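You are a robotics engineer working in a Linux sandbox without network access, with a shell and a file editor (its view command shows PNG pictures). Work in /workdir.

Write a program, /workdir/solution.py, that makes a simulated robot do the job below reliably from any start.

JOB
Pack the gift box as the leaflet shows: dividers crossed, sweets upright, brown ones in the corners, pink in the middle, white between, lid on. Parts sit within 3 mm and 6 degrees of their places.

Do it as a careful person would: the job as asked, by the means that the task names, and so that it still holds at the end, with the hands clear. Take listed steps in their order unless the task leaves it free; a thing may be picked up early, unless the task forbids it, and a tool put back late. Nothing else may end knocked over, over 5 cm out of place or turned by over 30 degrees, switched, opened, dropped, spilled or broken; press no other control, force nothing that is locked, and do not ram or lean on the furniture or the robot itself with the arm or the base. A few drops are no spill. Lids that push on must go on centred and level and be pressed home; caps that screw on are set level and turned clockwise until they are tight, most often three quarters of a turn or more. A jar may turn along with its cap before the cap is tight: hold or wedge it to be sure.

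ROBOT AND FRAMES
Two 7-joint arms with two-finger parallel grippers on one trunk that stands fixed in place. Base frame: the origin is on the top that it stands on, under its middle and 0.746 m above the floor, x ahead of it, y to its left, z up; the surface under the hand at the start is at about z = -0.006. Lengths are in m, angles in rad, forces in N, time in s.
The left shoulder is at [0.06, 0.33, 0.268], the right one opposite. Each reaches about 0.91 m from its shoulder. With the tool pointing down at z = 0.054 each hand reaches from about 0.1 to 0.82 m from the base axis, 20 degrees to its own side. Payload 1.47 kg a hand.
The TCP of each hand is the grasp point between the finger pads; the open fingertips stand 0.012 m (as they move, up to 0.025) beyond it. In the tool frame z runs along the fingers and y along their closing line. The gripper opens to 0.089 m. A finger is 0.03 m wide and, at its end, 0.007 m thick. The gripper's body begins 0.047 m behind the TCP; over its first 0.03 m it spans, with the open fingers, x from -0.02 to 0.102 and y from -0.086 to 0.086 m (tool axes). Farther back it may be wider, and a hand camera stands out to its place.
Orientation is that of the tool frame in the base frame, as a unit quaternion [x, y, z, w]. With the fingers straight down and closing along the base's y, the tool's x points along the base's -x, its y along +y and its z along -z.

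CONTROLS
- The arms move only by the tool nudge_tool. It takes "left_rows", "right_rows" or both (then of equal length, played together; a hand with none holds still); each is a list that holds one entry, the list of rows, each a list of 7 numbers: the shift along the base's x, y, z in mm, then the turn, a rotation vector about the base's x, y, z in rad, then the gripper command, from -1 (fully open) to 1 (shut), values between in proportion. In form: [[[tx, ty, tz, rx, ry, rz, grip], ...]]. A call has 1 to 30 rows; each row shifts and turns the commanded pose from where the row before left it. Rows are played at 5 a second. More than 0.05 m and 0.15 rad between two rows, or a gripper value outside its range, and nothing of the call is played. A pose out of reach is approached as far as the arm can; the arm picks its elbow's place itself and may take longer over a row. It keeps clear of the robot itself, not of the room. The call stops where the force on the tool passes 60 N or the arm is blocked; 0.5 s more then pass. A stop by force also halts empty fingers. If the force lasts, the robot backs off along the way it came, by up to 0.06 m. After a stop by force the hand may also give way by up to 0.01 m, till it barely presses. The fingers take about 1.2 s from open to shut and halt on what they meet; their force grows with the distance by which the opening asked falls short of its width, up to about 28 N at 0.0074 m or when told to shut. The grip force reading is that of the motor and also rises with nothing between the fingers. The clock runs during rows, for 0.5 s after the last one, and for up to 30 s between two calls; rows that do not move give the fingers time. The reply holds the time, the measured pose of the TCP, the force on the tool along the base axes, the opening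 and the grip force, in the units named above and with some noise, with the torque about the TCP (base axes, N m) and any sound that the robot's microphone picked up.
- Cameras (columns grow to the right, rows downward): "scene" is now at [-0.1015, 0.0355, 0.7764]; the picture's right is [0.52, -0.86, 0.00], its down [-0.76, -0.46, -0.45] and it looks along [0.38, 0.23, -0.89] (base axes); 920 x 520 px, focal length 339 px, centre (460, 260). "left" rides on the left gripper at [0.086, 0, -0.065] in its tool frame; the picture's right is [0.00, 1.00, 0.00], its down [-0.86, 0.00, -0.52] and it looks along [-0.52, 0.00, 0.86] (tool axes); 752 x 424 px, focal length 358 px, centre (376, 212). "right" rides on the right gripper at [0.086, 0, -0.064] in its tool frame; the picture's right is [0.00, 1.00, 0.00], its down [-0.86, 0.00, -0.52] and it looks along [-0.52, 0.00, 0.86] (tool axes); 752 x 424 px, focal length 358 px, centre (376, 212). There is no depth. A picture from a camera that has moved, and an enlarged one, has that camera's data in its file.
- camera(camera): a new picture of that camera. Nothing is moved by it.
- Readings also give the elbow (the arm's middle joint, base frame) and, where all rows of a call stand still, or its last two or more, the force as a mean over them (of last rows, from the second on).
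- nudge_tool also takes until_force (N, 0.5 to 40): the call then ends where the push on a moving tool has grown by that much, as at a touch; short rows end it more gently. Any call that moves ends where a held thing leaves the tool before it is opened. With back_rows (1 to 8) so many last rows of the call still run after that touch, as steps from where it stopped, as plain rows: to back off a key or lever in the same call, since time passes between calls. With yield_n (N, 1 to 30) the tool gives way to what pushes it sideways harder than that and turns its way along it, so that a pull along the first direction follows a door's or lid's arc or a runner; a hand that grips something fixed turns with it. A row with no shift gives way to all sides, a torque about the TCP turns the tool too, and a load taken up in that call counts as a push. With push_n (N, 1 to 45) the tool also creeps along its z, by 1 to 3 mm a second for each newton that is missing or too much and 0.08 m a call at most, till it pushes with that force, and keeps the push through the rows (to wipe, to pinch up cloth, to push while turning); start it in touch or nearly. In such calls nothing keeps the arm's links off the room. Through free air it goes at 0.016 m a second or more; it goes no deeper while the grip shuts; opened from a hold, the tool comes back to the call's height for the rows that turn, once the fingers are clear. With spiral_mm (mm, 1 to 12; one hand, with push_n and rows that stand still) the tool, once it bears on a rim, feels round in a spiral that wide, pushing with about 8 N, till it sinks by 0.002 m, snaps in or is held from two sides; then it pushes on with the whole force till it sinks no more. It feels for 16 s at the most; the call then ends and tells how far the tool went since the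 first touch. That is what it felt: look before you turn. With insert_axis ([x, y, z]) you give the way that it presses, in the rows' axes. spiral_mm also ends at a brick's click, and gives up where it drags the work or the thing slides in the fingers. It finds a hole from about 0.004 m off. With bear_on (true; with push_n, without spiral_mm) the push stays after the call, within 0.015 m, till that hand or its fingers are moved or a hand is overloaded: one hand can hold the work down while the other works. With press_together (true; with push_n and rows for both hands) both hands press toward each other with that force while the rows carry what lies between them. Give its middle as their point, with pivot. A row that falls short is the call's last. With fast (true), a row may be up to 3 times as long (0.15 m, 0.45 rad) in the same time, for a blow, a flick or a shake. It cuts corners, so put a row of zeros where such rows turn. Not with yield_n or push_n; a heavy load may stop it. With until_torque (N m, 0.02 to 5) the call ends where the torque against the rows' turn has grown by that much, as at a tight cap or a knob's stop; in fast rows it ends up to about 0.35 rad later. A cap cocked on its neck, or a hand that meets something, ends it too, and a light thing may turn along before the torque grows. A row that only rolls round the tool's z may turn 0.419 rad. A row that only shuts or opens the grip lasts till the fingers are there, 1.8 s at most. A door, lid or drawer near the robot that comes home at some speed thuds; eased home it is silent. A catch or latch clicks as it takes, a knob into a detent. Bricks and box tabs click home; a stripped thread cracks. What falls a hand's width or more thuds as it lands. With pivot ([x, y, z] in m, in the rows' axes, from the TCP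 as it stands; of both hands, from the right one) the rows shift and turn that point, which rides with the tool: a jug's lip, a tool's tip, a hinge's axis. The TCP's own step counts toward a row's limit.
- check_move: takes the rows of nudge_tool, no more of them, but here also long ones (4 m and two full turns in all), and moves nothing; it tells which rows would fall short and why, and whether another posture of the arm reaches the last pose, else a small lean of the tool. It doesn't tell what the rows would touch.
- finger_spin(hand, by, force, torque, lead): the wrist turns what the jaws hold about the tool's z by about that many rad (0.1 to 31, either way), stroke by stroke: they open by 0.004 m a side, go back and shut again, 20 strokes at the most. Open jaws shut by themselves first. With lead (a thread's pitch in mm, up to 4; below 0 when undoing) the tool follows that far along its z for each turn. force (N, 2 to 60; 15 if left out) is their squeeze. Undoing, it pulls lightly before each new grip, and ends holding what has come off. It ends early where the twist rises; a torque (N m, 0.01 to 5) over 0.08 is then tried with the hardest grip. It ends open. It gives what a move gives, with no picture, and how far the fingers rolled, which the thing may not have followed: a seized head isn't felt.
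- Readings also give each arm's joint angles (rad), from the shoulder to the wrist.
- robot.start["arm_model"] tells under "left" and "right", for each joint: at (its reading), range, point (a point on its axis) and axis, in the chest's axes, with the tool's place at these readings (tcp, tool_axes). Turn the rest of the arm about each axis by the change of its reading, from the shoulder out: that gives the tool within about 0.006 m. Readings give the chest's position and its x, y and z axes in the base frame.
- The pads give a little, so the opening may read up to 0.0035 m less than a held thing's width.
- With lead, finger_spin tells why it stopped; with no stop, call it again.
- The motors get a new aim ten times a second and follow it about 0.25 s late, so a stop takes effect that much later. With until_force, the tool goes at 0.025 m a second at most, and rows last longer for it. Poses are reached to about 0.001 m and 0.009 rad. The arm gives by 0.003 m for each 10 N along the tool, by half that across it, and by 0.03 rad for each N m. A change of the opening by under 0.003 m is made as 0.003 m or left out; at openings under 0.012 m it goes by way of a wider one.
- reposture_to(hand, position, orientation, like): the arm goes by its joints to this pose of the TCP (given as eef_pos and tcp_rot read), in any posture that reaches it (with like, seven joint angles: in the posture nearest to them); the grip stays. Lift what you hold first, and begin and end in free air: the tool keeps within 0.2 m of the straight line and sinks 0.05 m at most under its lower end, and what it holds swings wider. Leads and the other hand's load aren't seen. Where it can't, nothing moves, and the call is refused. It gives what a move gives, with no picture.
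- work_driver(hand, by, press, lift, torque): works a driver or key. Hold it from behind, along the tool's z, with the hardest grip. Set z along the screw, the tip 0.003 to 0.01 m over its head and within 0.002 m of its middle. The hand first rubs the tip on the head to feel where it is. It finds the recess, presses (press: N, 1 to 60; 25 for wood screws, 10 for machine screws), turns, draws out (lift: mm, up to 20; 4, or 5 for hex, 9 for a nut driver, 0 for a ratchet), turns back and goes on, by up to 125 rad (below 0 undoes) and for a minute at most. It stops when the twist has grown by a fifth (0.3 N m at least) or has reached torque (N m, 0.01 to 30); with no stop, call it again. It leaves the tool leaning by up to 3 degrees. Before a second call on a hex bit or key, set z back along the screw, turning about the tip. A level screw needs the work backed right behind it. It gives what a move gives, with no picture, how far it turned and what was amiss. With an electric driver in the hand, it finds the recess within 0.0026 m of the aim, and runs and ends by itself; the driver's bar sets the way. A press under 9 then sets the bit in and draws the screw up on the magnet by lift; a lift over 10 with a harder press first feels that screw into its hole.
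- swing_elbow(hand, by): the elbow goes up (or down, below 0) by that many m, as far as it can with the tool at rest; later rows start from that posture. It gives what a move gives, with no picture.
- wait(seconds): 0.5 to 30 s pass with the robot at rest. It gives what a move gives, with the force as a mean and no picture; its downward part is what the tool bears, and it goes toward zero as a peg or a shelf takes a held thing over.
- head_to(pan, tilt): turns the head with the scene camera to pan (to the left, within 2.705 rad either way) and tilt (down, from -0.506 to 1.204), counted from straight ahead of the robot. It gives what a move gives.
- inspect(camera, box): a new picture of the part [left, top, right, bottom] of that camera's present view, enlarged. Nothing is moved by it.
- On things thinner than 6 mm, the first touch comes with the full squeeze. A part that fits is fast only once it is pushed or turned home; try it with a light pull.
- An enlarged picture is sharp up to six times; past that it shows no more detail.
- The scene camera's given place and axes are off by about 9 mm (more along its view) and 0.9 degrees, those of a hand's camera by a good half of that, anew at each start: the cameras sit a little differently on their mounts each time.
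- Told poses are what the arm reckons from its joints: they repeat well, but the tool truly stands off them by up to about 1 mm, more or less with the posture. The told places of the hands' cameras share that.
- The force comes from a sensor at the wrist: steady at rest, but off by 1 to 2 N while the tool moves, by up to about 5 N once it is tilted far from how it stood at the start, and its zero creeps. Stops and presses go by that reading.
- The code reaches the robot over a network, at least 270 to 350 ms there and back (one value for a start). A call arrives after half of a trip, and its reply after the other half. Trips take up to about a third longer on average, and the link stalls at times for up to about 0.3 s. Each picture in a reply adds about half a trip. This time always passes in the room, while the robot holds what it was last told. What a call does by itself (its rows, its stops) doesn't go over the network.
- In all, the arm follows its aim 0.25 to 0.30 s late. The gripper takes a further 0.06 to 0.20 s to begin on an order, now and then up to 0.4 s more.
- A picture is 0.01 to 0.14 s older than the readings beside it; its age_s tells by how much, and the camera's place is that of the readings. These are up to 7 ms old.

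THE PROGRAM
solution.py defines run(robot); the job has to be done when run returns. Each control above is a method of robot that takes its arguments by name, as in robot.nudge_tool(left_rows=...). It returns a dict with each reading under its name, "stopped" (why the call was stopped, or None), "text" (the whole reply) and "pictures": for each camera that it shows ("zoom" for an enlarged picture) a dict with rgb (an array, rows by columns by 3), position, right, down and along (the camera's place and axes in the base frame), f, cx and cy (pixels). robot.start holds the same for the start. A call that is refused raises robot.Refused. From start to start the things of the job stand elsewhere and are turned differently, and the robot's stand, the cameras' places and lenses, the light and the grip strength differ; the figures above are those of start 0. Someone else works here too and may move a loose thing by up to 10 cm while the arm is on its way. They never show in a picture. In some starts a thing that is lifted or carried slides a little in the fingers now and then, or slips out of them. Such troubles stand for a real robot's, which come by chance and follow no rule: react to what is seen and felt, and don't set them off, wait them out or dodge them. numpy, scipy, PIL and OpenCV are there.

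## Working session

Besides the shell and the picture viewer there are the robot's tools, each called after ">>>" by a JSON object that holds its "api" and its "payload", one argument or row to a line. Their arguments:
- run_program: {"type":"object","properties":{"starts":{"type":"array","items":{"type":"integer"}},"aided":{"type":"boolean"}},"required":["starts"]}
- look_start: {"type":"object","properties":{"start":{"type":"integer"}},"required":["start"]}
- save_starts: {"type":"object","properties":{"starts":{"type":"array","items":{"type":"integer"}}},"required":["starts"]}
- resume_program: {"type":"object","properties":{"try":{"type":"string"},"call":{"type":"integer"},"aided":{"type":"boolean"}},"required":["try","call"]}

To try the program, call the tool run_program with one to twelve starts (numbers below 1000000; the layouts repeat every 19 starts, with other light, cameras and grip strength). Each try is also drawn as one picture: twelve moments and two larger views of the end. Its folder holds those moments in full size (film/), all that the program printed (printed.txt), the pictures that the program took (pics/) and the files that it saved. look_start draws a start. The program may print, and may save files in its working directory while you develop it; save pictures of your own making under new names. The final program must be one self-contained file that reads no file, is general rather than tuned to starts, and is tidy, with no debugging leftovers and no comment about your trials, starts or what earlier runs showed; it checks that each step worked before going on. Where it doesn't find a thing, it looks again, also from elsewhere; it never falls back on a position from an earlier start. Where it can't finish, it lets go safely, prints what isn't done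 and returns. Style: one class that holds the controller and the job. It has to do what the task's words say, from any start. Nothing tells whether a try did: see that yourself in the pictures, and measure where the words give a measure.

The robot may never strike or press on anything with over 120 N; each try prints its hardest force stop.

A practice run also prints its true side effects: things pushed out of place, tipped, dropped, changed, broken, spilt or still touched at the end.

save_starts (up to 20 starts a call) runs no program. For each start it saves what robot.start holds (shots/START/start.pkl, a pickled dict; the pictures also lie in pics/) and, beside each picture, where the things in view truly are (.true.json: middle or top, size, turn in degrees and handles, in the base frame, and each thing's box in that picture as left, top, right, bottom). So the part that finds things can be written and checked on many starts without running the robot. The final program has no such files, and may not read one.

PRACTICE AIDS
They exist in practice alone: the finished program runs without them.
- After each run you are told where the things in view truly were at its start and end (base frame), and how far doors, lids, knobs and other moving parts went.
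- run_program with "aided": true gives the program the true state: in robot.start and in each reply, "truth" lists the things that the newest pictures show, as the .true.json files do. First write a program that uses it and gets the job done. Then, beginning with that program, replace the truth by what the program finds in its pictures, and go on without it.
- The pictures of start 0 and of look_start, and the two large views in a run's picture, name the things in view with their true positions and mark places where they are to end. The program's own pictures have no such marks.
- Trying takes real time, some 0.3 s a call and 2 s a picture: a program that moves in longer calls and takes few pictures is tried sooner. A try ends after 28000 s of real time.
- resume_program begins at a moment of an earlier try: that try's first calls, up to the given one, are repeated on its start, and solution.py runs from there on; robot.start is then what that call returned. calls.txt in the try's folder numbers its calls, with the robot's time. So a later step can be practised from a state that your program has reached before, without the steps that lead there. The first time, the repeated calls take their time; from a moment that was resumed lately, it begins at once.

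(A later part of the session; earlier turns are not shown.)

```bash
cd /workdir && ls dev && wc -l dev/vision.py dev/job.py && cat dev/vision.py
```

```text
ba.pkl
ba.py
ba2.pkl
ba2.py
base.py
build.sh
collect.py
dbg.sh
debug.py
job.py
lg.py
m1.py
m2.py
mont.py
q.py
show.py
t3.py
t4.py
t5.py
tc.py
tc2.py
th.py
tv.py
vision.py
x1.py
x2.py
x3.py
x4.py
x5.py
x6.py
x7.py
x8.py
  548 dev/vision.py
  477 dev/job.py
 1025 total
"""Packs the gift box: crossed dividers, nine sweets by colour, then the lid.

A thing's pose is [x, y, z, yaw, pitch, roll] in the base frame. Things are found by
matching templates in top views and measured by fitting their outlines to edges.
"""
from itertools import product
from types import SimpleNamespace

import cv2
import numpy as np
from scipy.ndimage import gaussian_filter1d
from scipy.optimize import least_squares
from scipy.spatial.transform import Rotation

MM = 0.001
QUARTER = np.pi / 2

# The box and the lid are measured from the middle of their foot.
BOX_OUTER, BOX_INNER, BOX_TOP, BOX_FLOOR = 75 * MM, 71.8 * MM, 39.5 * MM, 4 * MM
CELL = 48 * MM
LID_HALF, LID_TOP, RIBBON_HALF, BOW_WIDTH = 79 * MM, 20.5 * MM, 9 * MM, 37.6 * MM
# A divider is measured from its middle, a sweet from the middle of its ball.
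DIVIDER_HALF = np.array([71, 1, 11]) * MM
DIVIDER_IN_RACK = 17 * MM
BALL, CUP_RIM, CUP_FOOT = 14.6 * MM, 16 * MM, 11.3 * MM
RIM_BELOW, FOOT_BELOW = 1.8 * MM, 16.6 * MM
TRAY_FLOOR = 4.3 * MM


# ---------------------------------------------------------------- geometry

def turned(yaw, pitch=0.0, roll=0.0):
    return Rotation.from_euler("ZYX", [yaw, pitch, roll]).as_matrix()


def placed(pose, points):
    """Points of a thing's own frame in the base frame."""
    return pose[:3] + np.asarray(points) @ turned(*pose[3:]).T


def within(pose, points):
    """Points of the base frame in a thing's own frame."""
    return (np.asarray(points) - pose[:3]) @ turned(*pose[3:])


def pose_of(x=0.0, y=0.0, z=0.0, yaw=0.0, pitch=0.0, roll=0.0):
    return np.array([x, y, z, yaw, pitch, roll], float)


def joined(*poses):
    """The last pose in the frame that the first is given in; each is given in the one before."""
    place, turn = np.zeros(3), np.eye(3)
    for pose in poses:
        place, turn = place + turn @ pose[:3], turn @ turned(*pose[3:])
    return np.r_[place, Rotation.from_matrix(turn).as_euler("ZYX")]


def inverse(pose):
    return np.r_[within(pose, np.zeros(3)), Rotation.from_matrix(turned(*pose[3:]).T).as_euler("ZYX")]


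def raised(pose, by):
    return pose + pose_of(z=by)


def wrapped(angle, period=2 * np.pi):
    return (angle + period / 2) % period - period / 2


def unit(vectors):
    return vectors / (np.linalg.norm(vectors, axis=-1, keepdims=True) + 1e-12)


def apart(a, b):
    return float(np.hypot(a[0] - b[0], a[1] - b[1]))


def project(view, points, lens=None):
    """Pixels of points. A lens holds the camera's shift, turn and focal length error."""
    lens = view.lens if lens is None else lens
    local = ((points - view.origin) @ view.axes - lens[:3]) @ cv2.Rodrigues(lens[3:6])[0]
    depth = np.maximum(local[..., 2:], 1e-3)
    return local[..., :2] / depth * view.focal * (1 + lens[6]) + view.centre


def eye(view):
    return view.origin + view.axes @ view.lens[:3]


def seen_from(pose, view):
    """The same view, with its camera given in a pose's frame."""
    moved = {"origin": within(pose, view.origin), "axes": turned(*pose[3:]).T @ view.axes}
    return SimpleNamespace(**{**vars(view), **moved})


def in_sight(view, pixels):
    """Which pixels lie within the picture and are not hidden by the fingers."""
    column, row = np.moveaxis(pixels.round().clip(0, np.array(view.clear.shape[::-1]) - 1).astype(int), -1, 0)
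    return view.clear[row, column] > 0


def hide_fingers(view, hand, opening):
    """Marks what the fingers of the hand that carries the camera hide."""
    shortfall = np.interp(opening / MM, [30, 45, 60, 89], [0, 1.5, 4, 13])
    for way, (half, thickness, start) in product((-1, 1), ((16.5, 8, 1), (11, 16, 8), (12, 22, 32))):
        corners = product((-half, half), way * (opening / MM / 2 + np.array([-0.5, thickness])),
                          shortfall + np.array([start, 65]))
        pixels = project(view, placed(hand, np.array(list(corners)) * MM))
        cv2.fillConvexPoly(view.clear, cv2.convexHull(pixels.round().astype(np.int32)), 0)


# ---------------------------------------------------------------- colours

def make_view(picture, lens):
    """A picture with its camera, balanced so that the bright greys come out as 1."""
    rgb = np.asarray(picture["rgb"], np.float32)
    some = rgb[::4, ::4].reshape(-1, 3) + 1
    some = some[some.sum(1) >= np.percentile(some.sum(1), 40)]
    some = some[some.min(1) >= np.median(some.min(1))]
    axes = np.array([picture["right"], picture["down"], picture["along"]], float).T
    return SimpleNamespace(
        rgb=rgb / np.median(some, axis=0), lens=lens, focal=picture["f"],
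        clear=np.pad(np.ones(np.array(rgb.shape[:2]) - 4, np.uint8), 2),
        origin=np.array(picture["position"], float),
        axes=Rotation.from_matrix(axes).as_matrix(),
        centre=np.array([picture["cx"], picture["cy"]]) - 0.5)


def sample(image, pixels):
    pixels = pixels.astype(np.float32)
    return cv2.remap(image, pixels[..., 0], pixels[..., 1], cv2.INTER_LINEAR,
                     borderMode=cv2.BORDER_REPLICATE)


def ramp(value, zero, one):
    return np.clip((value - zero) / (one - zero), 0, 1)


def lightness(rgb):
    return (rgb[..., 0] + rgb[..., 1]) / 2


def yellowness(rgb):
    return 1.5 * rgb[..., 1] - rgb[..., 2] - 0.5 * rgb[..., 0]


def navy(rgb):
    light = lightness(rgb)
    return ramp((rgb[..., 2] - light) / (rgb[..., 2] + 0.05), 0.08, 0.25) * ramp(light, 0.75, 0.55)


def gold(rgb):
    return ramp(yellowness(rgb) / (np.minimum(rgb[..., 1], 0.8) + 0.08), 0.13, 0.25)


def pink(rgb):
    red = (rgb[..., 0] - rgb[..., 1]) / (rgb[..., 0] + 0.3)
    return ramp(red, 0.17, 0.27) * ramp(rgb[..., 2] / (rgb[..., 1] + 0.01), 0.85, 1.0)


def brown(rgb):
    return ramp(lightness(rgb), 0.55, 0.4) * ramp((rgb[..., 0] + 0.02) / (rgb[..., 2] + 0.02), 0.9, 1.15)


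# ---------------------------------------------------------------- outlines
# An outline holds, for each sample: the point, the way along the edge and the way out.

def edge(start, end, outward, count):
    start, end = np.asarray(start, float), np.asarray(end, float)
    points = np.linspace(start, end, count)
    return np.stack(np.broadcast_arrays(points, unit(end - start), np.asarray(outward, float)), 1)


def seen_edge(start, end, body, viewer, count):
    """An edge whose way out leads, as the viewer sees it, away from the point `body`."""
    start, end = np.asarray(start, float), np.asarray(end, float)
    across = unit(np.cross(end - start, start - viewer))
    return edge(start, end, across * np.sign(across @ (start - body)), count)


def on_four_sides(side_outline, viewer):
    turns = [turned(k * QUARTER) for k in range(4)]
    return np.concatenate([part @ turn.T for turn in turns for part in side_outline(viewer @ turn)])


def box_outline(viewer):
    def line(half, z, way):
        return edge([half, -0.93 * half, z], [half, 0.93 * half, z], [way, 0, 0], 28)

    def side(viewer):
        return [line(BOX_OUTER, 0 if viewer[0] > BOX_OUTER else BOX_TOP, 1),
                line(BOX_INNER, BOX_TOP - 1.2 * MM if viewer[0] > BOX_INNER else BOX_FLOOR, -1)]
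    return on_four_sides(side, viewer)


def lid_outline(viewer):
    def side(viewer):
        z = 0.5 * MM if viewer[0] > LID_HALF else LID_TOP
        for way in (-1, 1):
            yield edge([LID_HALF, way * 13 * MM, z], [LID_HALF, way * 75 * MM, z], [1, 0, 0], 14)
            yield edge([30 * MM, way * RIBBON_HALF, LID_TOP], [75 * MM, way * RIBBON_HALF, LID_TOP],
                       [0, -way, 0], 8)
    return on_four_sides(side, viewer)


def divider_outline(viewer):
    """The edges between a face that looks at the viewer and one that looks away, and the top corners."""
    parts = []
    for along, count in ((0, 30), (1, 3), (2, 6)):
        first, second = [axis for axis in range(3) if axis != along]
        for a, b in ((-1, -1), (-1, 1), (1, -1), (1, 1)):
            facing = a * viewer[first] > DIVIDER_HALF[first], b * viewer[second] > DIVIDER_HALF[second]
            if facing[0] != facing[1] or (along == 1 and facing[1]):
                ends = np.zeros((2, 3))
                ends[:, first], ends[:, second] = a, b
                ends[:, along] = np.array([-1, 1]) * (1 - 2.2 / count)
                parts.append(seen_edge(*(ends * DIVIDER_HALF), np.zeros(3), viewer, count))
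    return np.concatenate(parts)


def round_outline(viewer, points_for):
    """The outline of a sweet, whose points follow from the normals that graze its ball."""
    sight = unit(viewer)
    first = unit(np.cross(sight, [0.31, 0.95, 0.02]))
    angles = np.linspace(0, 2 * np.pi, 60, endpoint=False)[:, None]
    outward = np.cos(angles) * first + np.sin(angles) * np.cross(sight, first)
    grazing = unit(outward + sight * BALL / np.linalg.norm(viewer))
    return np.stack([points_for(grazing, unit(grazing * [1, 1, 0])), np.cross(sight, outward), outward], 1)


def hull_outline(viewer):
    """The hull of a sweet's ball and its paper cup."""
    def points_for(grazing, level):
        options = np.array([BALL * grazing, CUP_RIM * level - [0, 0, RIM_BELOW],
                            CUP_FOOT * level - [0, 0, FOOT_BELOW]])
        return options[(options * grazing).sum(2).argmax(0), np.arange(len(level))]
    return round_outline(viewer, points_for)


def ball_outline(viewer):
    """What the paper cup leaves to be seen of a sweet's ball."""
    def points_for(grazing, level):
        covered = BALL * grazing[:, 2:] < -RIM_BELOW
        return np.where(covered, BALL * level - [0, 0, RIM_BELOW], BALL * grazing)
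    return round_outline(viewer, points_for)


def finger_outline(opening):
    """The fingertips, from the middle of their ends, with the camera toward -x."""
    parts = []
    for way in (-1, 1):
        scale, pad = np.array([1, way, 1]) * MM, [0, way * opening / 2, 0]
        for start, end, outward in (([-15.4, 2.9, 2.6], [-15.4, 5.7, 2.6], [-1, 0, 0]),
                                    ([-15.4, 7, 4.5], [-15.4, 7, 14], [0, way, 0]),
                                    ([-11, -0.45, 3.2], [11, -0.45, 3.2], [0, -way, 0])):
            parts.append(edge(start * scale + pad, end * scale + pad, outward, 10))
    return np.concatenate(parts)


# A contrast rates how much each place along a line across the outline looks like its edge.

def navy_contrast(slope, inner):
    cool = ramp(inner[..., 0] / (inner[..., 2] + 0.02), 1.35, 1.1) * ramp(lightness(inner), 0.75, 0.55)
    return (2 * slope[..., 0] - 1.2 * slope[..., 2]) * cool


def gold_contrast(slope, inner):
    return -2.5 * yellowness(slope) * ramp(gold(inner), 0.0, 0.3)


def black_contrast(slope, inner):
    return lightness(slope) * ramp(lightness(inner), 0.55, 0.35)


def brown_contrast(slope, inner):
    return (slope[..., 2] - 0.4 * slope[..., 0]) / (0.5 * lightness(inner) + 0.15) * ramp(brown(inner), 0.0, 0.5)


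def white_contrast(slope, inner):
    return np.maximum(-lightness(slope), 0.5 * lightness(slope)) * ramp(lightness(inner), 0.25, 0.45)


def pink_contrast(slope, inner):
    return (2 * slope[..., 1] - 1.5 * slope[..., 0] - 0.5 * slope[..., 2]) * 1.5 * ramp(pink(inner), 0.0, 0.3)


BOX = SimpleNamespace(outline=box_outline, contrast=navy_contrast)
LID = SimpleNamespace(outline=lid_outline, contrast=navy_contrast)
DIVIDER = SimpleNamespace(outline=divider_outline, contrast=gold_contrast)
SWEETS = {"brown": SimpleNamespace(outline=hull_outline, contrast=brown_contrast),
          "white": SimpleNamespace(outline=ball_outline, contrast=white_contrast),
          "pink": SimpleNamespace(outline=ball_outline, contrast=pink_contrast)}


# ---------------------------------------------------------------- fitting

def match(view, model, pose, reach):
    """Finds the edges of the picture that lie within `reach` of a thing's outline."""
    local = model.outline(within(pose, eye(view)))
    pixels, ahead, beyond = (project(view, placed(pose, local[:, 0] + step * MM))
                             for step in (0, local[:, 1], local[:, 2]))
    along = unit(ahead - pixels)
    normal = along[:, ::-1] * [-1, 1]
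    normal *= np.sign(((beyond - pixels) * normal).sum(1))[:, None]
    scale = view.focal / np.linalg.norm(pose[:3] - eye(view))
    span = max(2.0, reach * scale)
    steps = np.arange(-np.ceil(span) - 3, np.ceil(span) + 3.1, 0.5)
    lines = pixels[:, None] + steps[:, None] * normal[:, None]
    profile = np.mean([sample(view.rgb, lines + k * along[:, None]) for k in (-1.5, -0.5, 0.5, 1.5)], 0)
    slope = gaussian_filter1d(profile, 1.8, axis=1, order=1) * 2
    inner = np.roll(gaussian_filter1d(profile, 1.5, axis=1), 4, axis=1)
    strength = model.contrast(slope, inner)
    peaks = (strength >= np.roll(strength, 1, 1)) & (strength > np.roll(strength, -1, 1))
    nearness = (abs(steps) <= span) * (1 - 0.5 * (steps / span) ** 2)
    rated = strength * peaks * nearness * in_sight(view, lines)
    best = rated.argmax(1).clip(1, len(steps) - 2)
    before, top, after = (strength[np.arange(len(best)), best + k] for k in (-1, 0, 1))
    offset = steps[best] + 0.25 * (before - after) / np.minimum(before - 2 * top + after, -1e-9)
    found = rated.max(1) > 0.015
    return SimpleNamespace(
        view=view, points=local[found, 0], normal=normal[found], offset=offset[found], span=span,
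        pixels=(pixels + offset[:, None] * normal)[found], scale=scale,
        shown=int(in_sight(view, pixels).sum()), total=len(local))


def misses(edges, pose, lens=None):
    """How far the matched edges lie from the outline, in units of their usual scatter."""
    pixels = project(edges.view, placed(pose, edges.points), lens)
    return ((pixels - edges.pixels) * edges.normal).sum(1) / (edges.span / 4)


def solve(residuals, guess, prior, spread, robust=True):
    """Robust least squares, drawn toward the prior. A spread of zero holds a value fixed."""
    free = spread > 0

    def full(steps):
        values = prior.copy()
        values[free] += steps * spread[free]
        return values

    def terms(steps):
        errors = residuals(full(steps))
        return np.r_[np.sign(errors) * np.sqrt(np.log1p(errors ** 2)) if robust else errors, steps]
    start = (guess - prior)[free] / spread[free]
    return full(least_squares(terms, start, max_nfev=12, ftol=1e-4).x)


def fit(views, model, prior, spread, reach=6 * MM):
    """The pose that fits the views best, and the share of the outline that bears it out."""
    prior, spread = np.array(prior, float), np.array(spread, float)
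    pose = prior
    for share in (1, 0.6, 0.3, 0.15, 0.1):
        matches = [match(view, model, pose, max(reach * share, 1.2 * MM)) for view in views]
        pose = solve(lambda p: np.concatenate([misses(m, p) for m in matches]), pose, prior, spread)
    return pose, min(support(view, model, pose) for view in views)


def best_fit(view, model, guesses, spread, reach):
    return max((fit([view], model, guess, spread, reach) for guess in guesses), key=lambda result: result[1])


def support(view, model, pose):
    edges = match(view, model, pose, 1.2 * MM)
    close = abs(edges.offset) < max(1.0, 0.8 * MM * edges.scale)
    return close.sum() / max(edges.shown, 0.6 * edges.total)


def fit_lens(views, box, fingers, opening):
    """A hand camera's errors and the box's pose, from views of the box; the last shows the fingers."""
    jaws = SimpleNamespace(outline=lambda viewer: finger_outline(opening), contrast=black_contrast)
    prior = np.r_[np.zeros(7), box]
    spread = np.r_[[5 * MM] * 3, [0.012] * 3, 0.015, 0.02, 0.02, 0.02, 0.1, 0, 0]
    values = prior
    poses = [fit([view], BOX, box, [0.01, 0.01, 0.01, 0.03, 0.01, 0.01])[0] for view in views]
    guesses = [joined(fingers, pose_of(x * MM, y * MM)) for x in range(-12, 13, 4) for y in range(-12, 13, 4)]
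    tips, _ = best_fit(views[-1], jaws, guesses, [5 * MM] * 3 + [0.012, 0, 0], 4 * MM)
    for reach in (1.2 * MM, 1.2 * MM, 0.6 * MM):
        matches = [match(view, BOX, pose, reach) for view, pose in zip(views, poses)]
        held = match(views[-1], jaws, tips, reach)
        values = solve(lambda v: np.concatenate([misses(m, v[7:], v[:7]) for m in matches]
                                                + [misses(held, fingers, v[:7])]),
                       values, prior, spread, robust=values is not prior)
        poses, tips = [values[7:]] * len(views), fingers
        for view in views:
            view.lens = values[:7]
    share = min([support(view, BOX, values[7:]) for view in views] + [support(views[-1], jaws, fingers)])
    return values[:7], values[7:], share


# ---------------------------------------------------------------- searching

def top_view(view, area, z, step):
    """The picture laid onto the level plane at height z, and where it covers that."""
    xs, ys = (np.arange(area[k] - area[2], area[k] + area[2], step) for k in (0, 1))
    points = np.stack(np.broadcast_arrays(xs[:, None], ys[None, :], z), -1)
    pixels = project(view, points)
    blur = 0.4 * step * view.focal / np.linalg.norm(eye(view) - [area[0], area[1], z])
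    rgb = sample(cv2.GaussianBlur(view.rgb, (0, 0), max(blur, 0.5)), pixels)
    return SimpleNamespace(rgb=rgb, covered=in_sight(view, pixels), points=points)


def summits(score, count, radius, least):
    """Indices of the highest places of a map that lie at least `radius` cells apart."""
    score = score.astype(np.float32)
    for _ in range(count):
        row, column = np.unravel_index(score.argmax(), score.shape)
        if score[row, column] < least:
            return
        yield row, column
        cv2.circle(score, (int(column), int(row)), int(radius), -1.0, -1)


def scan(view, area, z, colour, template, yaws, count, step=2 * MM):
    """Poses where a template, given as weighted regions, best matches a colour's map."""
    top = top_view(view, area, z, step)
    image = (colour(top.rgb) * top.covered).astype(np.float32)
    ticks = np.arange(-round(0.13 / step), round(0.13 / step) + 1) * step
    scores = []
    for yaw in yaws:
        x = np.cos(yaw) * ticks[:, None] + np.sin(yaw) * ticks[None, :]
        y = np.cos(yaw) * ticks[None, :] - np.sin(yaw) * ticks[:, None]
        kernel = sum(weight * region / region.sum() for weight, region in template(abs(x) / MM, abs(y) / MM))
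        scores.append(cv2.filter2D(image, -1, kernel.astype(np.float32), borderType=cv2.BORDER_CONSTANT))
    best = np.argmax(scores, axis=0)
    return [np.r_[top.points[at], yaws[best[at]], 0, 0]
            for at in summits(np.max(scores, axis=0), count, 0.028 / step, 0.15)]


def box_template(x, y):
    ring = np.maximum(x, y)
    return ((1, (ring > 70) & (ring < 75)), (-0.6, (ring > 77) & (ring < 86)), (-0.8, ring < 50))


def lid_template(x, y):
    ring, cross = np.maximum(x, y), np.minimum(x, y)
    return ((1, (ring < 78) & (cross > 11)), (-0.5, (ring > 81) & (ring < 91)), (-0.7, (ring < 78) & (cross < 8)))


def divider_template(x, y):
    return ((1, (x < 70) & (y < 1.5)), (-0.8, (x < 70) & (y > 5) & (y < 9)), (-0.4, (x > 74) & (x < 88) & (y < 4)))


TABLE_AREA = (0.3, 0.12, 0.6)
LEVEL = [0.02, 0.02, 0.008, 0.2, 0, 0]
SLIDING = [0.02, 0.02, 0, 0.2, 0, 0]


def find_square(view, area, table, model):
    """The pose of the box or the lid in the area (x, y, half width), or None."""
    template, height = (box_template, BOX_TOP) if model is BOX else (lid_template, LID_TOP)
    yaws = np.arange(0, QUARTER, np.radians(5))
    for guess in scan(view, area, table + height, navy, template, yaws, 3):
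        guess[2] = table
        pose, _ = fit([view], model, guess, LEVEL, 10 * MM)
        pose, share = fit([view], model, pose, LEVEL, 3 * MM)
        if share > 0.45:
            return pose
    return None


def slid_to_gold(view, pose):
    """A divider's pose, slid along its length until its top edge covers the most gold."""
    ticks = np.arange(-151, 152) * MM
    pixels = project(view, placed(pose, np.outer(ticks, [1, 0, 0]) + [0, 0, DIVIDER_HALF[2] - 0.5 * MM]))
    rgb = sample(view.rgb, pixels[None])[0]
    votes = (2 * ramp(gold(rgb), 0, 0.6) - 1) * (in_sight(view, pixels) & (lightness(rgb) > 0.3))
    sums = np.convolve(votes, np.ones(143), "valid")
    return joined(pose, pose_of(np.median(ticks[71:-71][sums > sums.max() - 0.5])))


def slid_to_corners(view, pose, reach):
    """A divider's pose, slid along its length until the gold drops off most at its corners."""
    shifts = np.arange(-reach, reach, 0.1 * MM)
    score = 0
    for end, level in product((-1, 1), (-1, 1)):
        corners = DIVIDER_HALF * [end, 0, level * 0.97] + np.outer(shifts, [1, 0, 0])
        pixels = project(view, placed(pose, [corners + [way * end * 0.5 * MM, 0, 0] for way in (-1, 1)]))
        inside, outside = yellowness(sample(view.rgb, pixels)).clip(0)
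        score += np.sqrt((inside - outside).clip(0.01)) * in_sight(view, pixels[1, len(shifts) // 2])
    return joined(pose, pose_of(shifts[np.argmax(gaussian_filter1d(score, 3) - abs(shifts))]))


def find_dividers(view, area, z, spread):
    """The poses of the dividers that stand in the area with their middle at about z."""
    found = []
    yaws = np.arange(0, np.pi, np.radians(2))
    for guess in scan(view, area, z + 8 * MM, gold, divider_template, yaws, 10, 1.5 * MM):
        guess[2] = z
        guess[[0, 1, 3]] = fit([view], DIVIDER, guess, SLIDING, 8 * MM)[0][[0, 1, 3]]
        pose, _ = fit([view], DIVIDER, slid_to_gold(view, guess), spread, 4 * MM)
        pose, share = fit([view], DIVIDER, slid_to_corners(view, pose, 5 * MM), spread, 1.2 * MM)
        beside = [[x, y, -DIVIDER_HALF[2]] for x in np.linspace(-0.06, 0.06, 13) for y in (-0.025, 0.025)]
        if share > 0.6 and navy(sample(view.rgb, project(view, placed(pose, [beside])))).mean() < 0.25:
            found.append((share, pose))
    kept = []
    for share, pose in sorted(found, key=lambda item: -item[0]):
        if all(abs(within(other, pose[:3])[1]) > 0.012 or apart(other, pose) > 0.12 for other in kept):
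            kept.append(pose)
    return kept


def notch_depth(view, pose):
    """How plainly a divider's top edge is broken where the slots belong."""
    def colours(xs):
        points = [[[way * x * MM, 0, DIVIDER_HALF[2] - down * MM] for x in xs for down in (0, 0.5, 1)]
                  for way in (-1, 1)]
        return np.log(sample(view.rgb, project(view, placed(pose, points))).mean(1) + 0.05)
    plain = colours((16, 18, 30, 32))
    return max(np.linalg.norm(colours((x - 0.7, x, x + 0.7)) - plain, axis=1).mean() for x in (22.5, 24, 25.5))


def sweet_kind(view, pose):
    """'pink', 'white' or 'brown' by the colour of the ball's cap, or None."""
    cap = unit(unit(within(pose, eye(view))) + [0, 0, 0.6])
    grid = np.mgrid[-1:1:5j, -1:1:5j, -1:1:5j].reshape(3, -1).T
    rgb = sample(view.rgb, project(view, placed(pose, BALL * unit(cap + 0.4 * grid)))[None])[0]
    plain = (1 - gold(rgb)) * (1 - navy(rgb)) * (1 - pink(rgb))
    shares = {"pink": pink(rgb).mean(),
              "white": (plain * (lightness(rgb) > 0.5)).mean(),
              "brown": (plain * brown(rgb) * (rgb[:, 0] > 1.08 * rgb[:, 1])).mean()}
    kind = max(shares, key=shares.get)
    return kind if shares[kind] > 0.5 else None


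def find_sweets(view, area, z, count=14):
    """(kind, pose, support) of the upright sweets in the area with their middle at about z."""
    step = 1.5 * MM
    top = top_view(view, area, z, step)
    image = cv2.GaussianBlur(np.log(top.rgb + 0.15), (0, 0), 0.7)
    slopes = np.gradient(image, axis=(0, 1))
    score = np.zeros(image.shape[:2], np.float32)
    angles = np.linspace(0, 2 * np.pi, 20, endpoint=False)
    for cos, sin in zip(np.cos(angles), np.sin(angles)):
        across = np.linalg.norm(cos * slopes[0] + sin * slopes[1], axis=2)
        along = np.linalg.norm(cos * slopes[1] - sin * slopes[0], axis=2)
        rim = ramp(across - 1.5 * along, 0.02, 0.15) * top.covered
        score += np.max([np.roll(rim, (-round(r * cos), -round(r * sin)), (0, 1))
                         for r in np.array([14.5, 16, 17.5, 19]) * MM / step], axis=0) / len(angles)
    found = []
    for at in summits(score, count, 0.025 / step, 0.5):
        guess = np.r_[top.points[at], 0, 0, 0]
        kind = sweet_kind(view, guess)
        if kind is None:
            continue
        pose, share = fit([view], SWEETS[kind], guess, [0.01, 0.01, 0.001, 0, 0, 0], 4 * MM)
        if share > 0.5:
            found.append(SimpleNamespace(kind=kind, pose=pose, share=share))
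    return sorted(found, key=lambda sweet: -sweet.share)
```

```bash
cd /workdir && cat dev/job.py
```

```text
# ---------------------------------------------------------------- the robot and the job

SIDE = {"left": 1, "right": -1}
OTHER = {"left": "right", "right": "left"}
SHOULDER = {"left": np.array([0.06, 0.33]), "right": np.array([0.06, -0.33])}
OPEN = 88.8 * MM
# A hand's pose is that of its nearly shut fingertips: z up the fingers, the camera toward -x.
FINGER = 24.8 * MM
TRAVEL_HEIGHT = 75 * MM

LOWER_SLOTS = [pose_of(way * CELL / 2, 0, BOX_FLOOR + DIVIDER_HALF[2], QUARTER) for way in (1, -1)]
UPPER_SLOTS = [pose_of(0, way * CELL / 2, BOX_FLOOR + DIVIDER_HALF[2]) for way in (-1, 1)]
CELLS = {"pink": [(0, 0)],
         "white": [(0, 1), (1, 0), (-1, 0), (0, -1)],
         "brown": [(1, 1), (-1, 1), (1, -1), (-1, -1)]}


class BoxPacker:
    def __init__(self, robot):
        self.robot = robot
        self.readings = dict(robot.start)
        self.jaw = dict.fromkeys(SIDE, OPEN)
        self.aim = {}
        for hand, side in SIDE.items():
            pose = self.hand_pose(hand)
            wound = self.bearing(hand, pose) + side * (np.pi + self.readings[hand + "_joint angles"][6])
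            pose[3] = wound + wrapped(pose[3] - wound)
            self.aim[hand] = pose
        self.parked = set()
        self.lens = {}
        self.table = -5 * MM
        self.box = None

    # ------------------------------------------------------------ moving

    def hand_pose(self, hand):
        turn = Rotation.from_quat(self.readings[hand + "_tcp_rot"]) * Rotation.from_euler("Y", np.pi)
        return np.r_[self.readings[hand + "_eef_pos"] - turn.apply([0, 0, FINGER]), turn.as_euler("ZYX")]

    def opening(self, hand):
        return self.readings[hand + "_opening"]

    @staticmethod
    def bearing(hand, pose):
        return np.arctan2(pose[1] - SHOULDER[hand][1], pose[0] - SHOULDER[hand][0])

    def twist(self, hand, pose):
        """How far the wrist is from one end of its range, which spans nearly a full turn."""
        return SIDE[hand] * (pose[3] - self.bearing(hand, pose)) % (2 * np.pi)

    def unwound(self, hand, pose):
        """The same pose, with its yaw counted so that the wrist stays in its range on the way."""
        return np.r_[pose[:3], self.bearing(hand, pose) + SIDE[hand] * self.twist(hand, pose), pose[4:]]

    def rows(self, hand, start, goal, stride, turn=0.14):
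        """Rows that lead from one pose to another, straight but for a bow round the arm's own foot."""
        def path(count):
            poses = np.linspace(start, goal, count + 1)
            offsets = poses[:, :2] - SHOULDER[hand]
            radii = np.linalg.norm(offsets, axis=1, keepdims=True)
            least = np.linspace(*np.minimum(radii[[0, -1]], 0.28), count + 1)
            poses[:, :2] += offsets * (np.maximum(least / radii, 1) - 1)
            return poses

        length = 40 * np.linalg.norm(np.diff(path(40)[:, :3], axis=0), axis=1).max()
        poses = path(int(max(length / stride, np.linalg.norm(goal[3:] - start[3:]) / turn)) + 1)
        turns = Rotation.from_euler("ZYX", poses[:, 3:])
        shifts = np.diff(poses[:, :3] + turns.apply([0, 0, FINGER]), axis=0) / MM
        steps = np.c_[shifts, (turns[1:] * turns[:-1].inv()).as_rotvec()]
        return [step + [self.grip_command(hand)] for step in steps.tolist()]

    def grip_command(self, hand):
        return float(np.clip(1 - 2 * self.jaw[hand] / OPEN, -1, 1))

    def play(self, hand, rows, rest=1, **options):
        """Plays the rows and `rest` still ones. True if something stopped them."""
        rows = rows + [[0.0] * 6 + [self.grip_command(hand)]] * rest
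        for first in range(0, len(rows), 30):
            self.readings.update(self.robot.nudge_tool(**{hand + "_rows": [rows[first:first + 30]]}, **options))
            if self.readings["stopped"]:
                return True
        return False

    def move(self, hand, goal, stride=0.035, unwind=False, **options):
        """Moves a hand to a pose. True if it got there."""
        start = self.aim[hand]
        if unwind:
            goal = self.unwound(hand, goal)
        else:
            goal = np.r_[goal[:3], start[3] + wrapped(goal[3] - start[3]), goal[4:]]
        self.parked.discard(hand)
        stopped = self.play(hand, self.rows(hand, start, goal, stride), **options)
        pose = self.hand_pose(hand)
        arrived = not stopped and np.linalg.norm(pose[:3] - goal[:3]) < 6 * MM
        self.aim[hand] = goal if arrived else self.unwound(hand, pose)
        return arrived

    def feel(self, hand, goal, force=3.0):
        """Moves slowly toward a pose. True if the hand touched something on the way."""
        return not self.move(hand, goal, stride=2 * MM, rest=2, until_force=force)

    def settle(self, hand, goal, tolerance=0.45 * MM):
        """Moves to a pose and corrects what the arm lands beside it."""
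        arrived = self.move(hand, goal, stride=0.015, rest=2)
        for _ in range(3):
            error = goal[:3] - self.hand_pose(hand)[:3]
            if not arrived or abs(error).max() < tolerance:
                break
            arrived = self.move(hand, self.aim[hand] + pose_of(*(0.7 * error)), rest=2)
        return arrived

    def set_jaw(self, hand, opening):
        self.jaw[hand] = opening
        self.play(hand, [], rest=3)

    def rise(self, hand, height=TRAVEL_HEIGHT):
        missing = self.table + height - self.aim[hand][2]
        return missing < 2 * MM or self.move(hand, raised(self.aim[hand], missing), stride=0.015, rest=0)

    def travel(self, hand, goal):
        """Goes to a pose, over the things on the table and with the other arm out of the way."""
        self.park(OTHER[hand])
        over = raised(goal, max(0.0, self.table + TRAVEL_HEIGHT - goal[2]))
        return self.rise(hand) and self.move(hand, over, unwind=True, rest=2)

    def park(self, hand):
        if hand not in self.parked:
            side = SIDE[hand]
            self.rise(hand, 0.13)
            self.move(hand, pose_of(0.18, side * 0.64, 0.2, side * 2.0), unwind=True)
            self.parked.add(hand)

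    def can_reach(self, hand, poses):
        self.park(OTHER[hand])
        route = [self.aim[hand]]
        for pose in poses:
            pose = self.unwound(hand, pose)
            route += [raised(pose, 0.06), pose, raised(pose, 0.06)]
        rows = [row for leg in zip(route, route[1:]) for row in self.rows(hand, *leg, 0.15, 0.6)]
        return "every row is in reach" in self.robot.check_move(**{hand + "_rows": [rows]})["text"]

    def strain(self, hand, pose):
        """How awkward a pose is: near the wrist's stop, far out, or with the camera by the leaflet."""
        margin = np.pi - abs(self.twist(hand, pose) - np.pi)
        distance = apart(placed(pose, [0, 0, 0.15]), SHOULDER[hand])
        if margin < 0.25 or not 0.15 < distance < 0.72:
            return np.inf
        return (ramp(margin, 0.7, 0.25) + distance + 2 * ramp(distance, 0.2, 0.15)
                + 0.2 * abs(wrapped(pose[3])) + 2 * ramp(abs(wrapped(pose[3])), 1.9, 2.8))

    def choose(self, things, grips, places):
        """The easiest hand, grip, and equivalent poses of a thing and its place that are in reach."""
        options = []
        for hand, thing, (cost, grip), place in product(SIDE, things, grips, places):
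            poses = [joined(thing, grip), joined(self.box, place, grip)]
            cost += sum(self.strain(hand, pose) for pose in poses) + 0.3 * (hand in self.parked)
            cost += 0.2 * abs(wrapped(poses[0][3] - poses[1][3]))
            if cost < np.inf:
                options.append((cost, poses, SimpleNamespace(hand=hand, thing=thing, grip=grip, place=place)))
        options.sort(key=lambda option: option[0])
        for band in np.unique([int(option[0] / 4) for option in options]):
            batch = [option for option in options if int(option[0] / 4) == band]
            first = batch[0][2].hand
            for _, poses, plan in sorted(batch, key=lambda option: option[2].hand != first):
                if self.can_reach(plan.hand, poses):
                    return plan
        return None

    # ------------------------------------------------------------ looking

    def look(self, hand):
        picture = self.robot.camera(camera=hand)["pictures"][hand]
        view = make_view(picture, self.lens.get(hand, np.zeros(7)))
        if hand in self.lens:
            hide_fingers(view, self.hand_pose(hand), self.opening(hand))
        return view

    def scene_view(self, hand):
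        """An enlarged view of the half of the table that is on this hand's side."""
        lens = self.robot.start["pictures"]["scene"]
        middle = np.array([lens["cx"] - SIDE[hand] * 0.27 * lens["f"], lens["cy"]])
        half = np.array([0.42, 0.237]) * lens["f"]
        part = np.r_[middle - half, middle + half].astype(int).tolist()
        return make_view(self.robot.inspect(camera="scene", box=part)["pictures"]["zoom"], np.zeros(7))

    def survey(self, first):
        """Views of the table from the head, then from the hands, beginning on one hand's side."""
        hands = (first, OTHER[first])
        for hand in hands:
            self.park(hand)
        for hand in hands:
            yield self.scene_view(hand)
        for hand in hands:
            self.jaw[hand] = OPEN
            for y in (0.24, 0.44, 0.04):
                self.park(OTHER[hand])
                self.rise(hand, 0.2)
                self.travel(hand, pose_of(0.28, SIDE[hand] * y, 0.22, SIDE[hand] * QUARTER, 0.3))
                yield self.look(hand)

    def note_box(self, pose):
        """Keeps the box's pose, with its sides numbered as before."""
        before = 0.0 if self.box is None else self.box[3]
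        self.box = pose_of(*pose[:3], before + wrapped(pose[3] - before, QUARTER))

    def find_box(self):
        for view in self.survey("left"):
            pose = find_square(view, TABLE_AREA, self.table, BOX)
            if pose is not None:
                self.note_box(pose)
                return True
        return False

    def measure_box(self, view):
        """Updates the box's pose from a close view. Returns how far it had moved, or None if it is not seen."""
        before = self.box
        guesses = [before, find_square(view, (*before[:2], 0.22), self.table, BOX)]
        guesses = [pose_of(*guess[:2], self.table, guess[3]) for guess in guesses if guess is not None]
        pose, share = best_fit(view, BOX, guesses, [5 * MM, 5 * MM, 0.5 * MM, 0.05, 0, 0], 4 * MM)
        if share < 0.35:
            return None
        self.note_box(pose)
        return apart(self.box, before) + BOX_OUTER * abs(self.box[3] - before[3])

    def calibrate(self, hand):
        """Finds how a hand's camera sits, from views of the empty box and of the fingers over its floor."""
        self.jaw[hand] = 60 * MM
        yaw = min((0, SIDE[hand] * QUARTER), key=lambda turn: self.strain(hand, self.box + pose_of(yaw=turn)))
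        views = []
        for offset in ((0.02, 0.04, 0.15), (0, -0.025, 0.085), (0, 0, 0.018)):
            goal = joined(self.box, pose_of(yaw=yaw), pose_of(*offset))
            if not self.travel(hand, goal) or (offset[2] < TRAVEL_HEIGHT and self.feel(hand, goal)):
                return False
            views.append(self.look(hand))
            if offset[2] > TRAVEL_HEIGHT:
                pose = find_square(views[-1], (*goal[:2], 0.25), self.table, BOX)
                if pose is None:
                    self.find_box()
                    return False
                self.note_box(pose)
                self.box[2] = self.table
        fingers = joined(self.hand_pose(hand), pose_of(z=3.9 * MM))
        lens, box, share = fit_lens(views, np.r_[pose[:3], self.box[3:]], fingers, self.opening(hand))
        if share < 0.45:
            return False
        self.lens[hand], self.table = lens, box[2]
        self.note_box(box)
        return True

    def home_in(self, plan, locate):
        """Hovers over a thing until a fresh look finds it right under the hand. False if it is not there."""
        for _ in range(4):
            if not self.travel(plan.hand, joined(plan.thing, plan.grip)):
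                return False
            seen = locate(self.look(plan.hand), plan.thing)
            if seen is None:
                return False
            moved, plan.thing = apart(seen, plan.thing), seen
            if moved < 3 * MM:
                return True
        return False

    # ------------------------------------------------------------ dividers

    def loose_dividers(self, view, area, spread):
        found = find_dividers(view, area, self.table + DIVIDER_IN_RACK, spread)
        return [pose for pose in found if apart(pose, self.box) > BOX_OUTER]

    def find_divider(self, slots_up):
        for view in self.survey("left"):
            found = [pose for pose in self.loose_dividers(view, TABLE_AREA, LEVEL)
                     if (notch_depth(view, pose) > 0.14) == slots_up]
            if found:
                pose = max(found, key=lambda pose: pose[0])
                return np.r_[pose[:2], self.table + DIVIDER_IN_RACK, pose[3:]]
        return None

    def pick_divider(self, slot, slots_up):
        def locate(view, near):
            found = [pose for pose in self.loose_dividers(view, (*near[:2], 0.14), SLIDING)
                     if apart(pose, near) < 0.035 and (notch_depth(view, pose) > 0.14) == slots_up]
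            if not found:
                return None
            pose = min(found, key=lambda pose: apart(pose, near))
            return pose_of(*pose[:3], near[3] + wrapped(pose[3] - near[3], np.pi))

        divider = self.find_divider(slots_up)
        if divider is None:
            return None
        grips = [(abs(along) * 50 + abs(lean) * 8, pose_of(along, 0, 8 * MM * abs(lean), pitch=lean))
                 for along in (0, -CELL, CELL) for lean in (0, -0.25, 0.25, 0.5)]
        flips = [pose_of(), pose_of(yaw=np.pi)]
        plan = self.choose([divider + flip for flip in flips], grips, [slot + flip for flip in flips])
        if plan is None:
            return None
        hand = plan.hand
        self.jaw[hand] = 20 * MM
        if not self.home_in(plan, locate):
            return None
        goal = joined(plan.thing, plan.grip)
        if not self.settle(hand, raised(goal, 18 * MM)) or self.feel(hand, goal):
            return None
        self.set_jaw(hand, 0)
        plan.held = joined(inverse(self.hand_pose(hand)), plan.thing) * [1, 0, 1, 0, 1, 0]
        self.look(hand)
        self.move(hand, raised(self.aim[hand], 15 * MM), stride=4 * MM, rest=0)
        return plan

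    def insert_divider(self, plan):
        hand = plan.hand
        over_rim = BOX_TOP - BOX_FLOOR
        if not self.travel(hand, joined(self.box, plan.place, inverse(plan.held))):
            return False
        for height in (over_rim + 8 * MM, over_rim + 2.5 * MM):
            view = self.look(hand)
            if self.measure_box(view) is None:
                return False
            view = seen_from(self.hand_pose(hand), view)
            held, share = fit([view], DIVIDER, slid_to_corners(view, plan.held, 12 * MM),
                              [5 * MM, 0.5 * MM, 0, 0.01, 0.02, 0], 1.2 * MM)
            goal = joined(self.box, plan.place, inverse(held))
            self.settle(hand, raised(goal, height))
        self.look(hand)
        self.feel(hand, raised(goal, -3 * MM))
        short = self.hand_pose(hand)[2] - goal[2]
        print('short', short * 1000, self.readings[hand + '_ft_force'])
        self.set_jaw(hand, 14 * MM)
        self.rise(hand, 0.09)
        self.look(hand)
        return True

    def pack_divider(self, slot, slots_up):
        plan = self.pick_divider(slot, slots_up)
        return plan is not None and self.insert_divider(plan)

    # ------------------------------------------------------------ sweets

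    def loose_sweets(self, view, area, kind):
        found = find_sweets(view, area, self.table + TRAY_FLOOR + FOOT_BELOW, 24)
        return [sweet.pose for sweet in found if sweet.kind == kind and apart(sweet.pose, self.box) > 0.09]

    def find_sweet(self, kind):
        for view in self.survey("right"):
            for pose in self.loose_sweets(view, TABLE_AREA, kind):
                return pose_of(*pose[:2], self.table + TRAY_FLOOR + FOOT_BELOW)
        return None

    def pack_sweet(self, kind, cell):
        def locate(view, near):
            found = self.loose_sweets(view, (*near[:2], 0.055), kind)
            return pose_of(*min(found, key=lambda pose: apart(pose, near))[:3], near[3]) if found else None

        sweet = self.find_sweet(kind)
        if sweet is None:
            return False
        tips, ask = self.trial()
        back = 9 * MM if all(cell) else 0
        place = pose_of(cell[0] * CELL, cell[1] * CELL, BOX_FLOOR + FOOT_BELOW, np.arctan2(cell[1], cell[0]))
        grips = [(0, pose_of(-back, 0, tips - FOOT_BELOW, yaw)) for yaw in (0, np.pi)]
        plan = self.choose([sweet + pose_of(yaw=k * np.pi / 4) for k in range(8)], grips, [place])
        if plan is None:
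            return False
        hand = plan.hand
        self.jaw[hand] = 44 * MM
        if not self.home_in(plan, locate):
            return False
        self.settle(hand, joined(plan.thing, plan.grip))
        self.look(hand)
        self.set_jaw(hand, ask)
        print('grip', tips, ask, self.opening(hand), self.readings[hand + '_grasp_force'])
        plan.held = joined(inverse(self.hand_pose(hand)), plan.thing) * [1, 0, 1, 1, 0, 0]
        self.look(hand)
        if not self.travel(hand, joined(self.box, place, inverse(plan.held))):
            return False
        for height in (45 * MM, 27.2 * MM):
            view = self.look(hand)
            if self.measure_box(view) is None:
                return False
            held, share = fit([seen_from(self.hand_pose(hand), view)], SWEETS[kind], plan.held,
                              [3 * MM, 0.5 * MM, 0.5 * MM, 0, 0, 0], 3 * MM)
            goal = joined(self.box, place, inverse(held))
            goal[2] = self.box[2] + height
            self.settle(hand, goal)
        self.look(hand)
        print('release', self.opening(hand), self.readings[hand + '_grasp_force'], self.readings[hand + '_ft_force'])
        self.set_jaw(hand, 33.5 * MM)
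        self.move(hand, raised(self.aim[hand], 16 * MM), stride=5 * MM, rest=0)
        self.rise(hand)
        self.play(hand, [])
        view = self.look(hand)
        self.measure_box(view)
        pose, share = fit([seen_from(self.box, view)], SWEETS[kind], place, [5 * MM, 5 * MM, 0, 0, 0, 0], 5 * MM)
        print('RESULT', kind, cell, tips, ask, (pose - place)[:2] * 1000, share)
        return True

    # ------------------------------------------------------------ lid

    def find_lid(self):
        for view in self.survey("left"):
            pose = find_square(view, TABLE_AREA, self.table, LID)
            if pose is not None:
                return np.r_[pose[:2], self.table, pose[3:]]
        return None

    def put_lid(self):
        def locate(view, near):
            pose = find_square(view, (*near[:2], 0.22), self.table, LID)
            if pose is None:
                return None
            return pose_of(*pose[:3], near[3] + wrapped(pose[3] - near[3], QUARTER))

        lid = self.find_lid()
        if lid is None:
            return False
        turns = [pose_of(yaw=k * QUARTER) for k in range(4)]
        plan = self.choose([lid + turn for turn in turns], [(0, pose_of(z=LID_TOP + 2 * MM))],
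                           [raised(turn, BOX_TOP) for turn in turns])
        if plan is None:
            return False
        hand = plan.hand
        self.jaw[hand] = 60 * MM
        self.travel(hand, raised(joined(self.box, plan.place, plan.grip), 0.02))
        self.measure_box(self.look(hand))
        if not self.home_in(plan, locate):
            return False
        self.settle(hand, joined(plan.thing, plan.grip))
        self.set_jaw(hand, 30 * MM)
        plan.held = joined(inverse(self.hand_pose(hand)), plan.thing)
        self.look(hand)
        if not self.travel(hand, joined(self.box, plan.place, inverse(plan.held))):
            return False
        held, share = fit([seen_from(self.hand_pose(hand), self.look(hand))], LID, plan.held,
                          [5 * MM, 5 * MM, 2 * MM, 0.1, 0.03, 0.03], 5 * MM)
        goal = joined(self.box, plan.place, inverse(held))
        self.settle(hand, raised(goal, 3 * MM))
        self.feel(hand, raised(goal, -25 * MM), 4)
        print('lid depth', (self.hand_pose(hand)[2] - goal[2]) * 1000, self.readings[hand + '_ft_force'], self.readings[hand + '_moment'])
        self.feel(hand, raised(goal, -25 * MM), 15)
        print('lid depth', (self.hand_pose(hand)[2] - goal[2]) * 1000, self.readings[hand + '_ft_force'], self.readings[hand + '_moment'])
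        self.look(hand)
        self.set_jaw(hand, 60 * MM)
        self.rise(hand, 0.14)
        self.play(hand, [])
        self.look(hand)
        return True

    # ------------------------------------------------------------ the job

    def steps(self):
        yield "find the box", self.find_box, ()
        for hand in ("right", "left"):
            yield f"calibrate the {hand} camera", self.calibrate, (hand,)
        for slots, slots_up in ((LOWER_SLOTS, True), (UPPER_SLOTS, False)):
            for slot in slots:
                yield f"divider with its slots {'up' if slots_up else 'down'}", self.pack_divider, (slot, slots_up)
        for kind, cells in CELLS.items():
            for cell in cells:
                yield f"{kind} sweet", self.pack_sweet, (kind, cell)
        yield "lid", self.put_lid, ()

    def work(self):
        self.robot.head_to(pan=0.0, tilt=1.1)
        for hand in SIDE:
            self.move(hand, np.r_[0.35, self.aim[hand][1], 0.28, self.aim[hand][3:]])
        steps = list(self.steps())
        for number, (_, step, arguments) in enumerate(steps):
            if not any(step(*arguments) for _ in range(2)):
                print("Not done:", ", ".join(name for name, _, _ in steps[number:]))
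                break
        for hand in SIDE:
            self.park(hand)


def run(robot):
    BoxPacker(robot).work()
```

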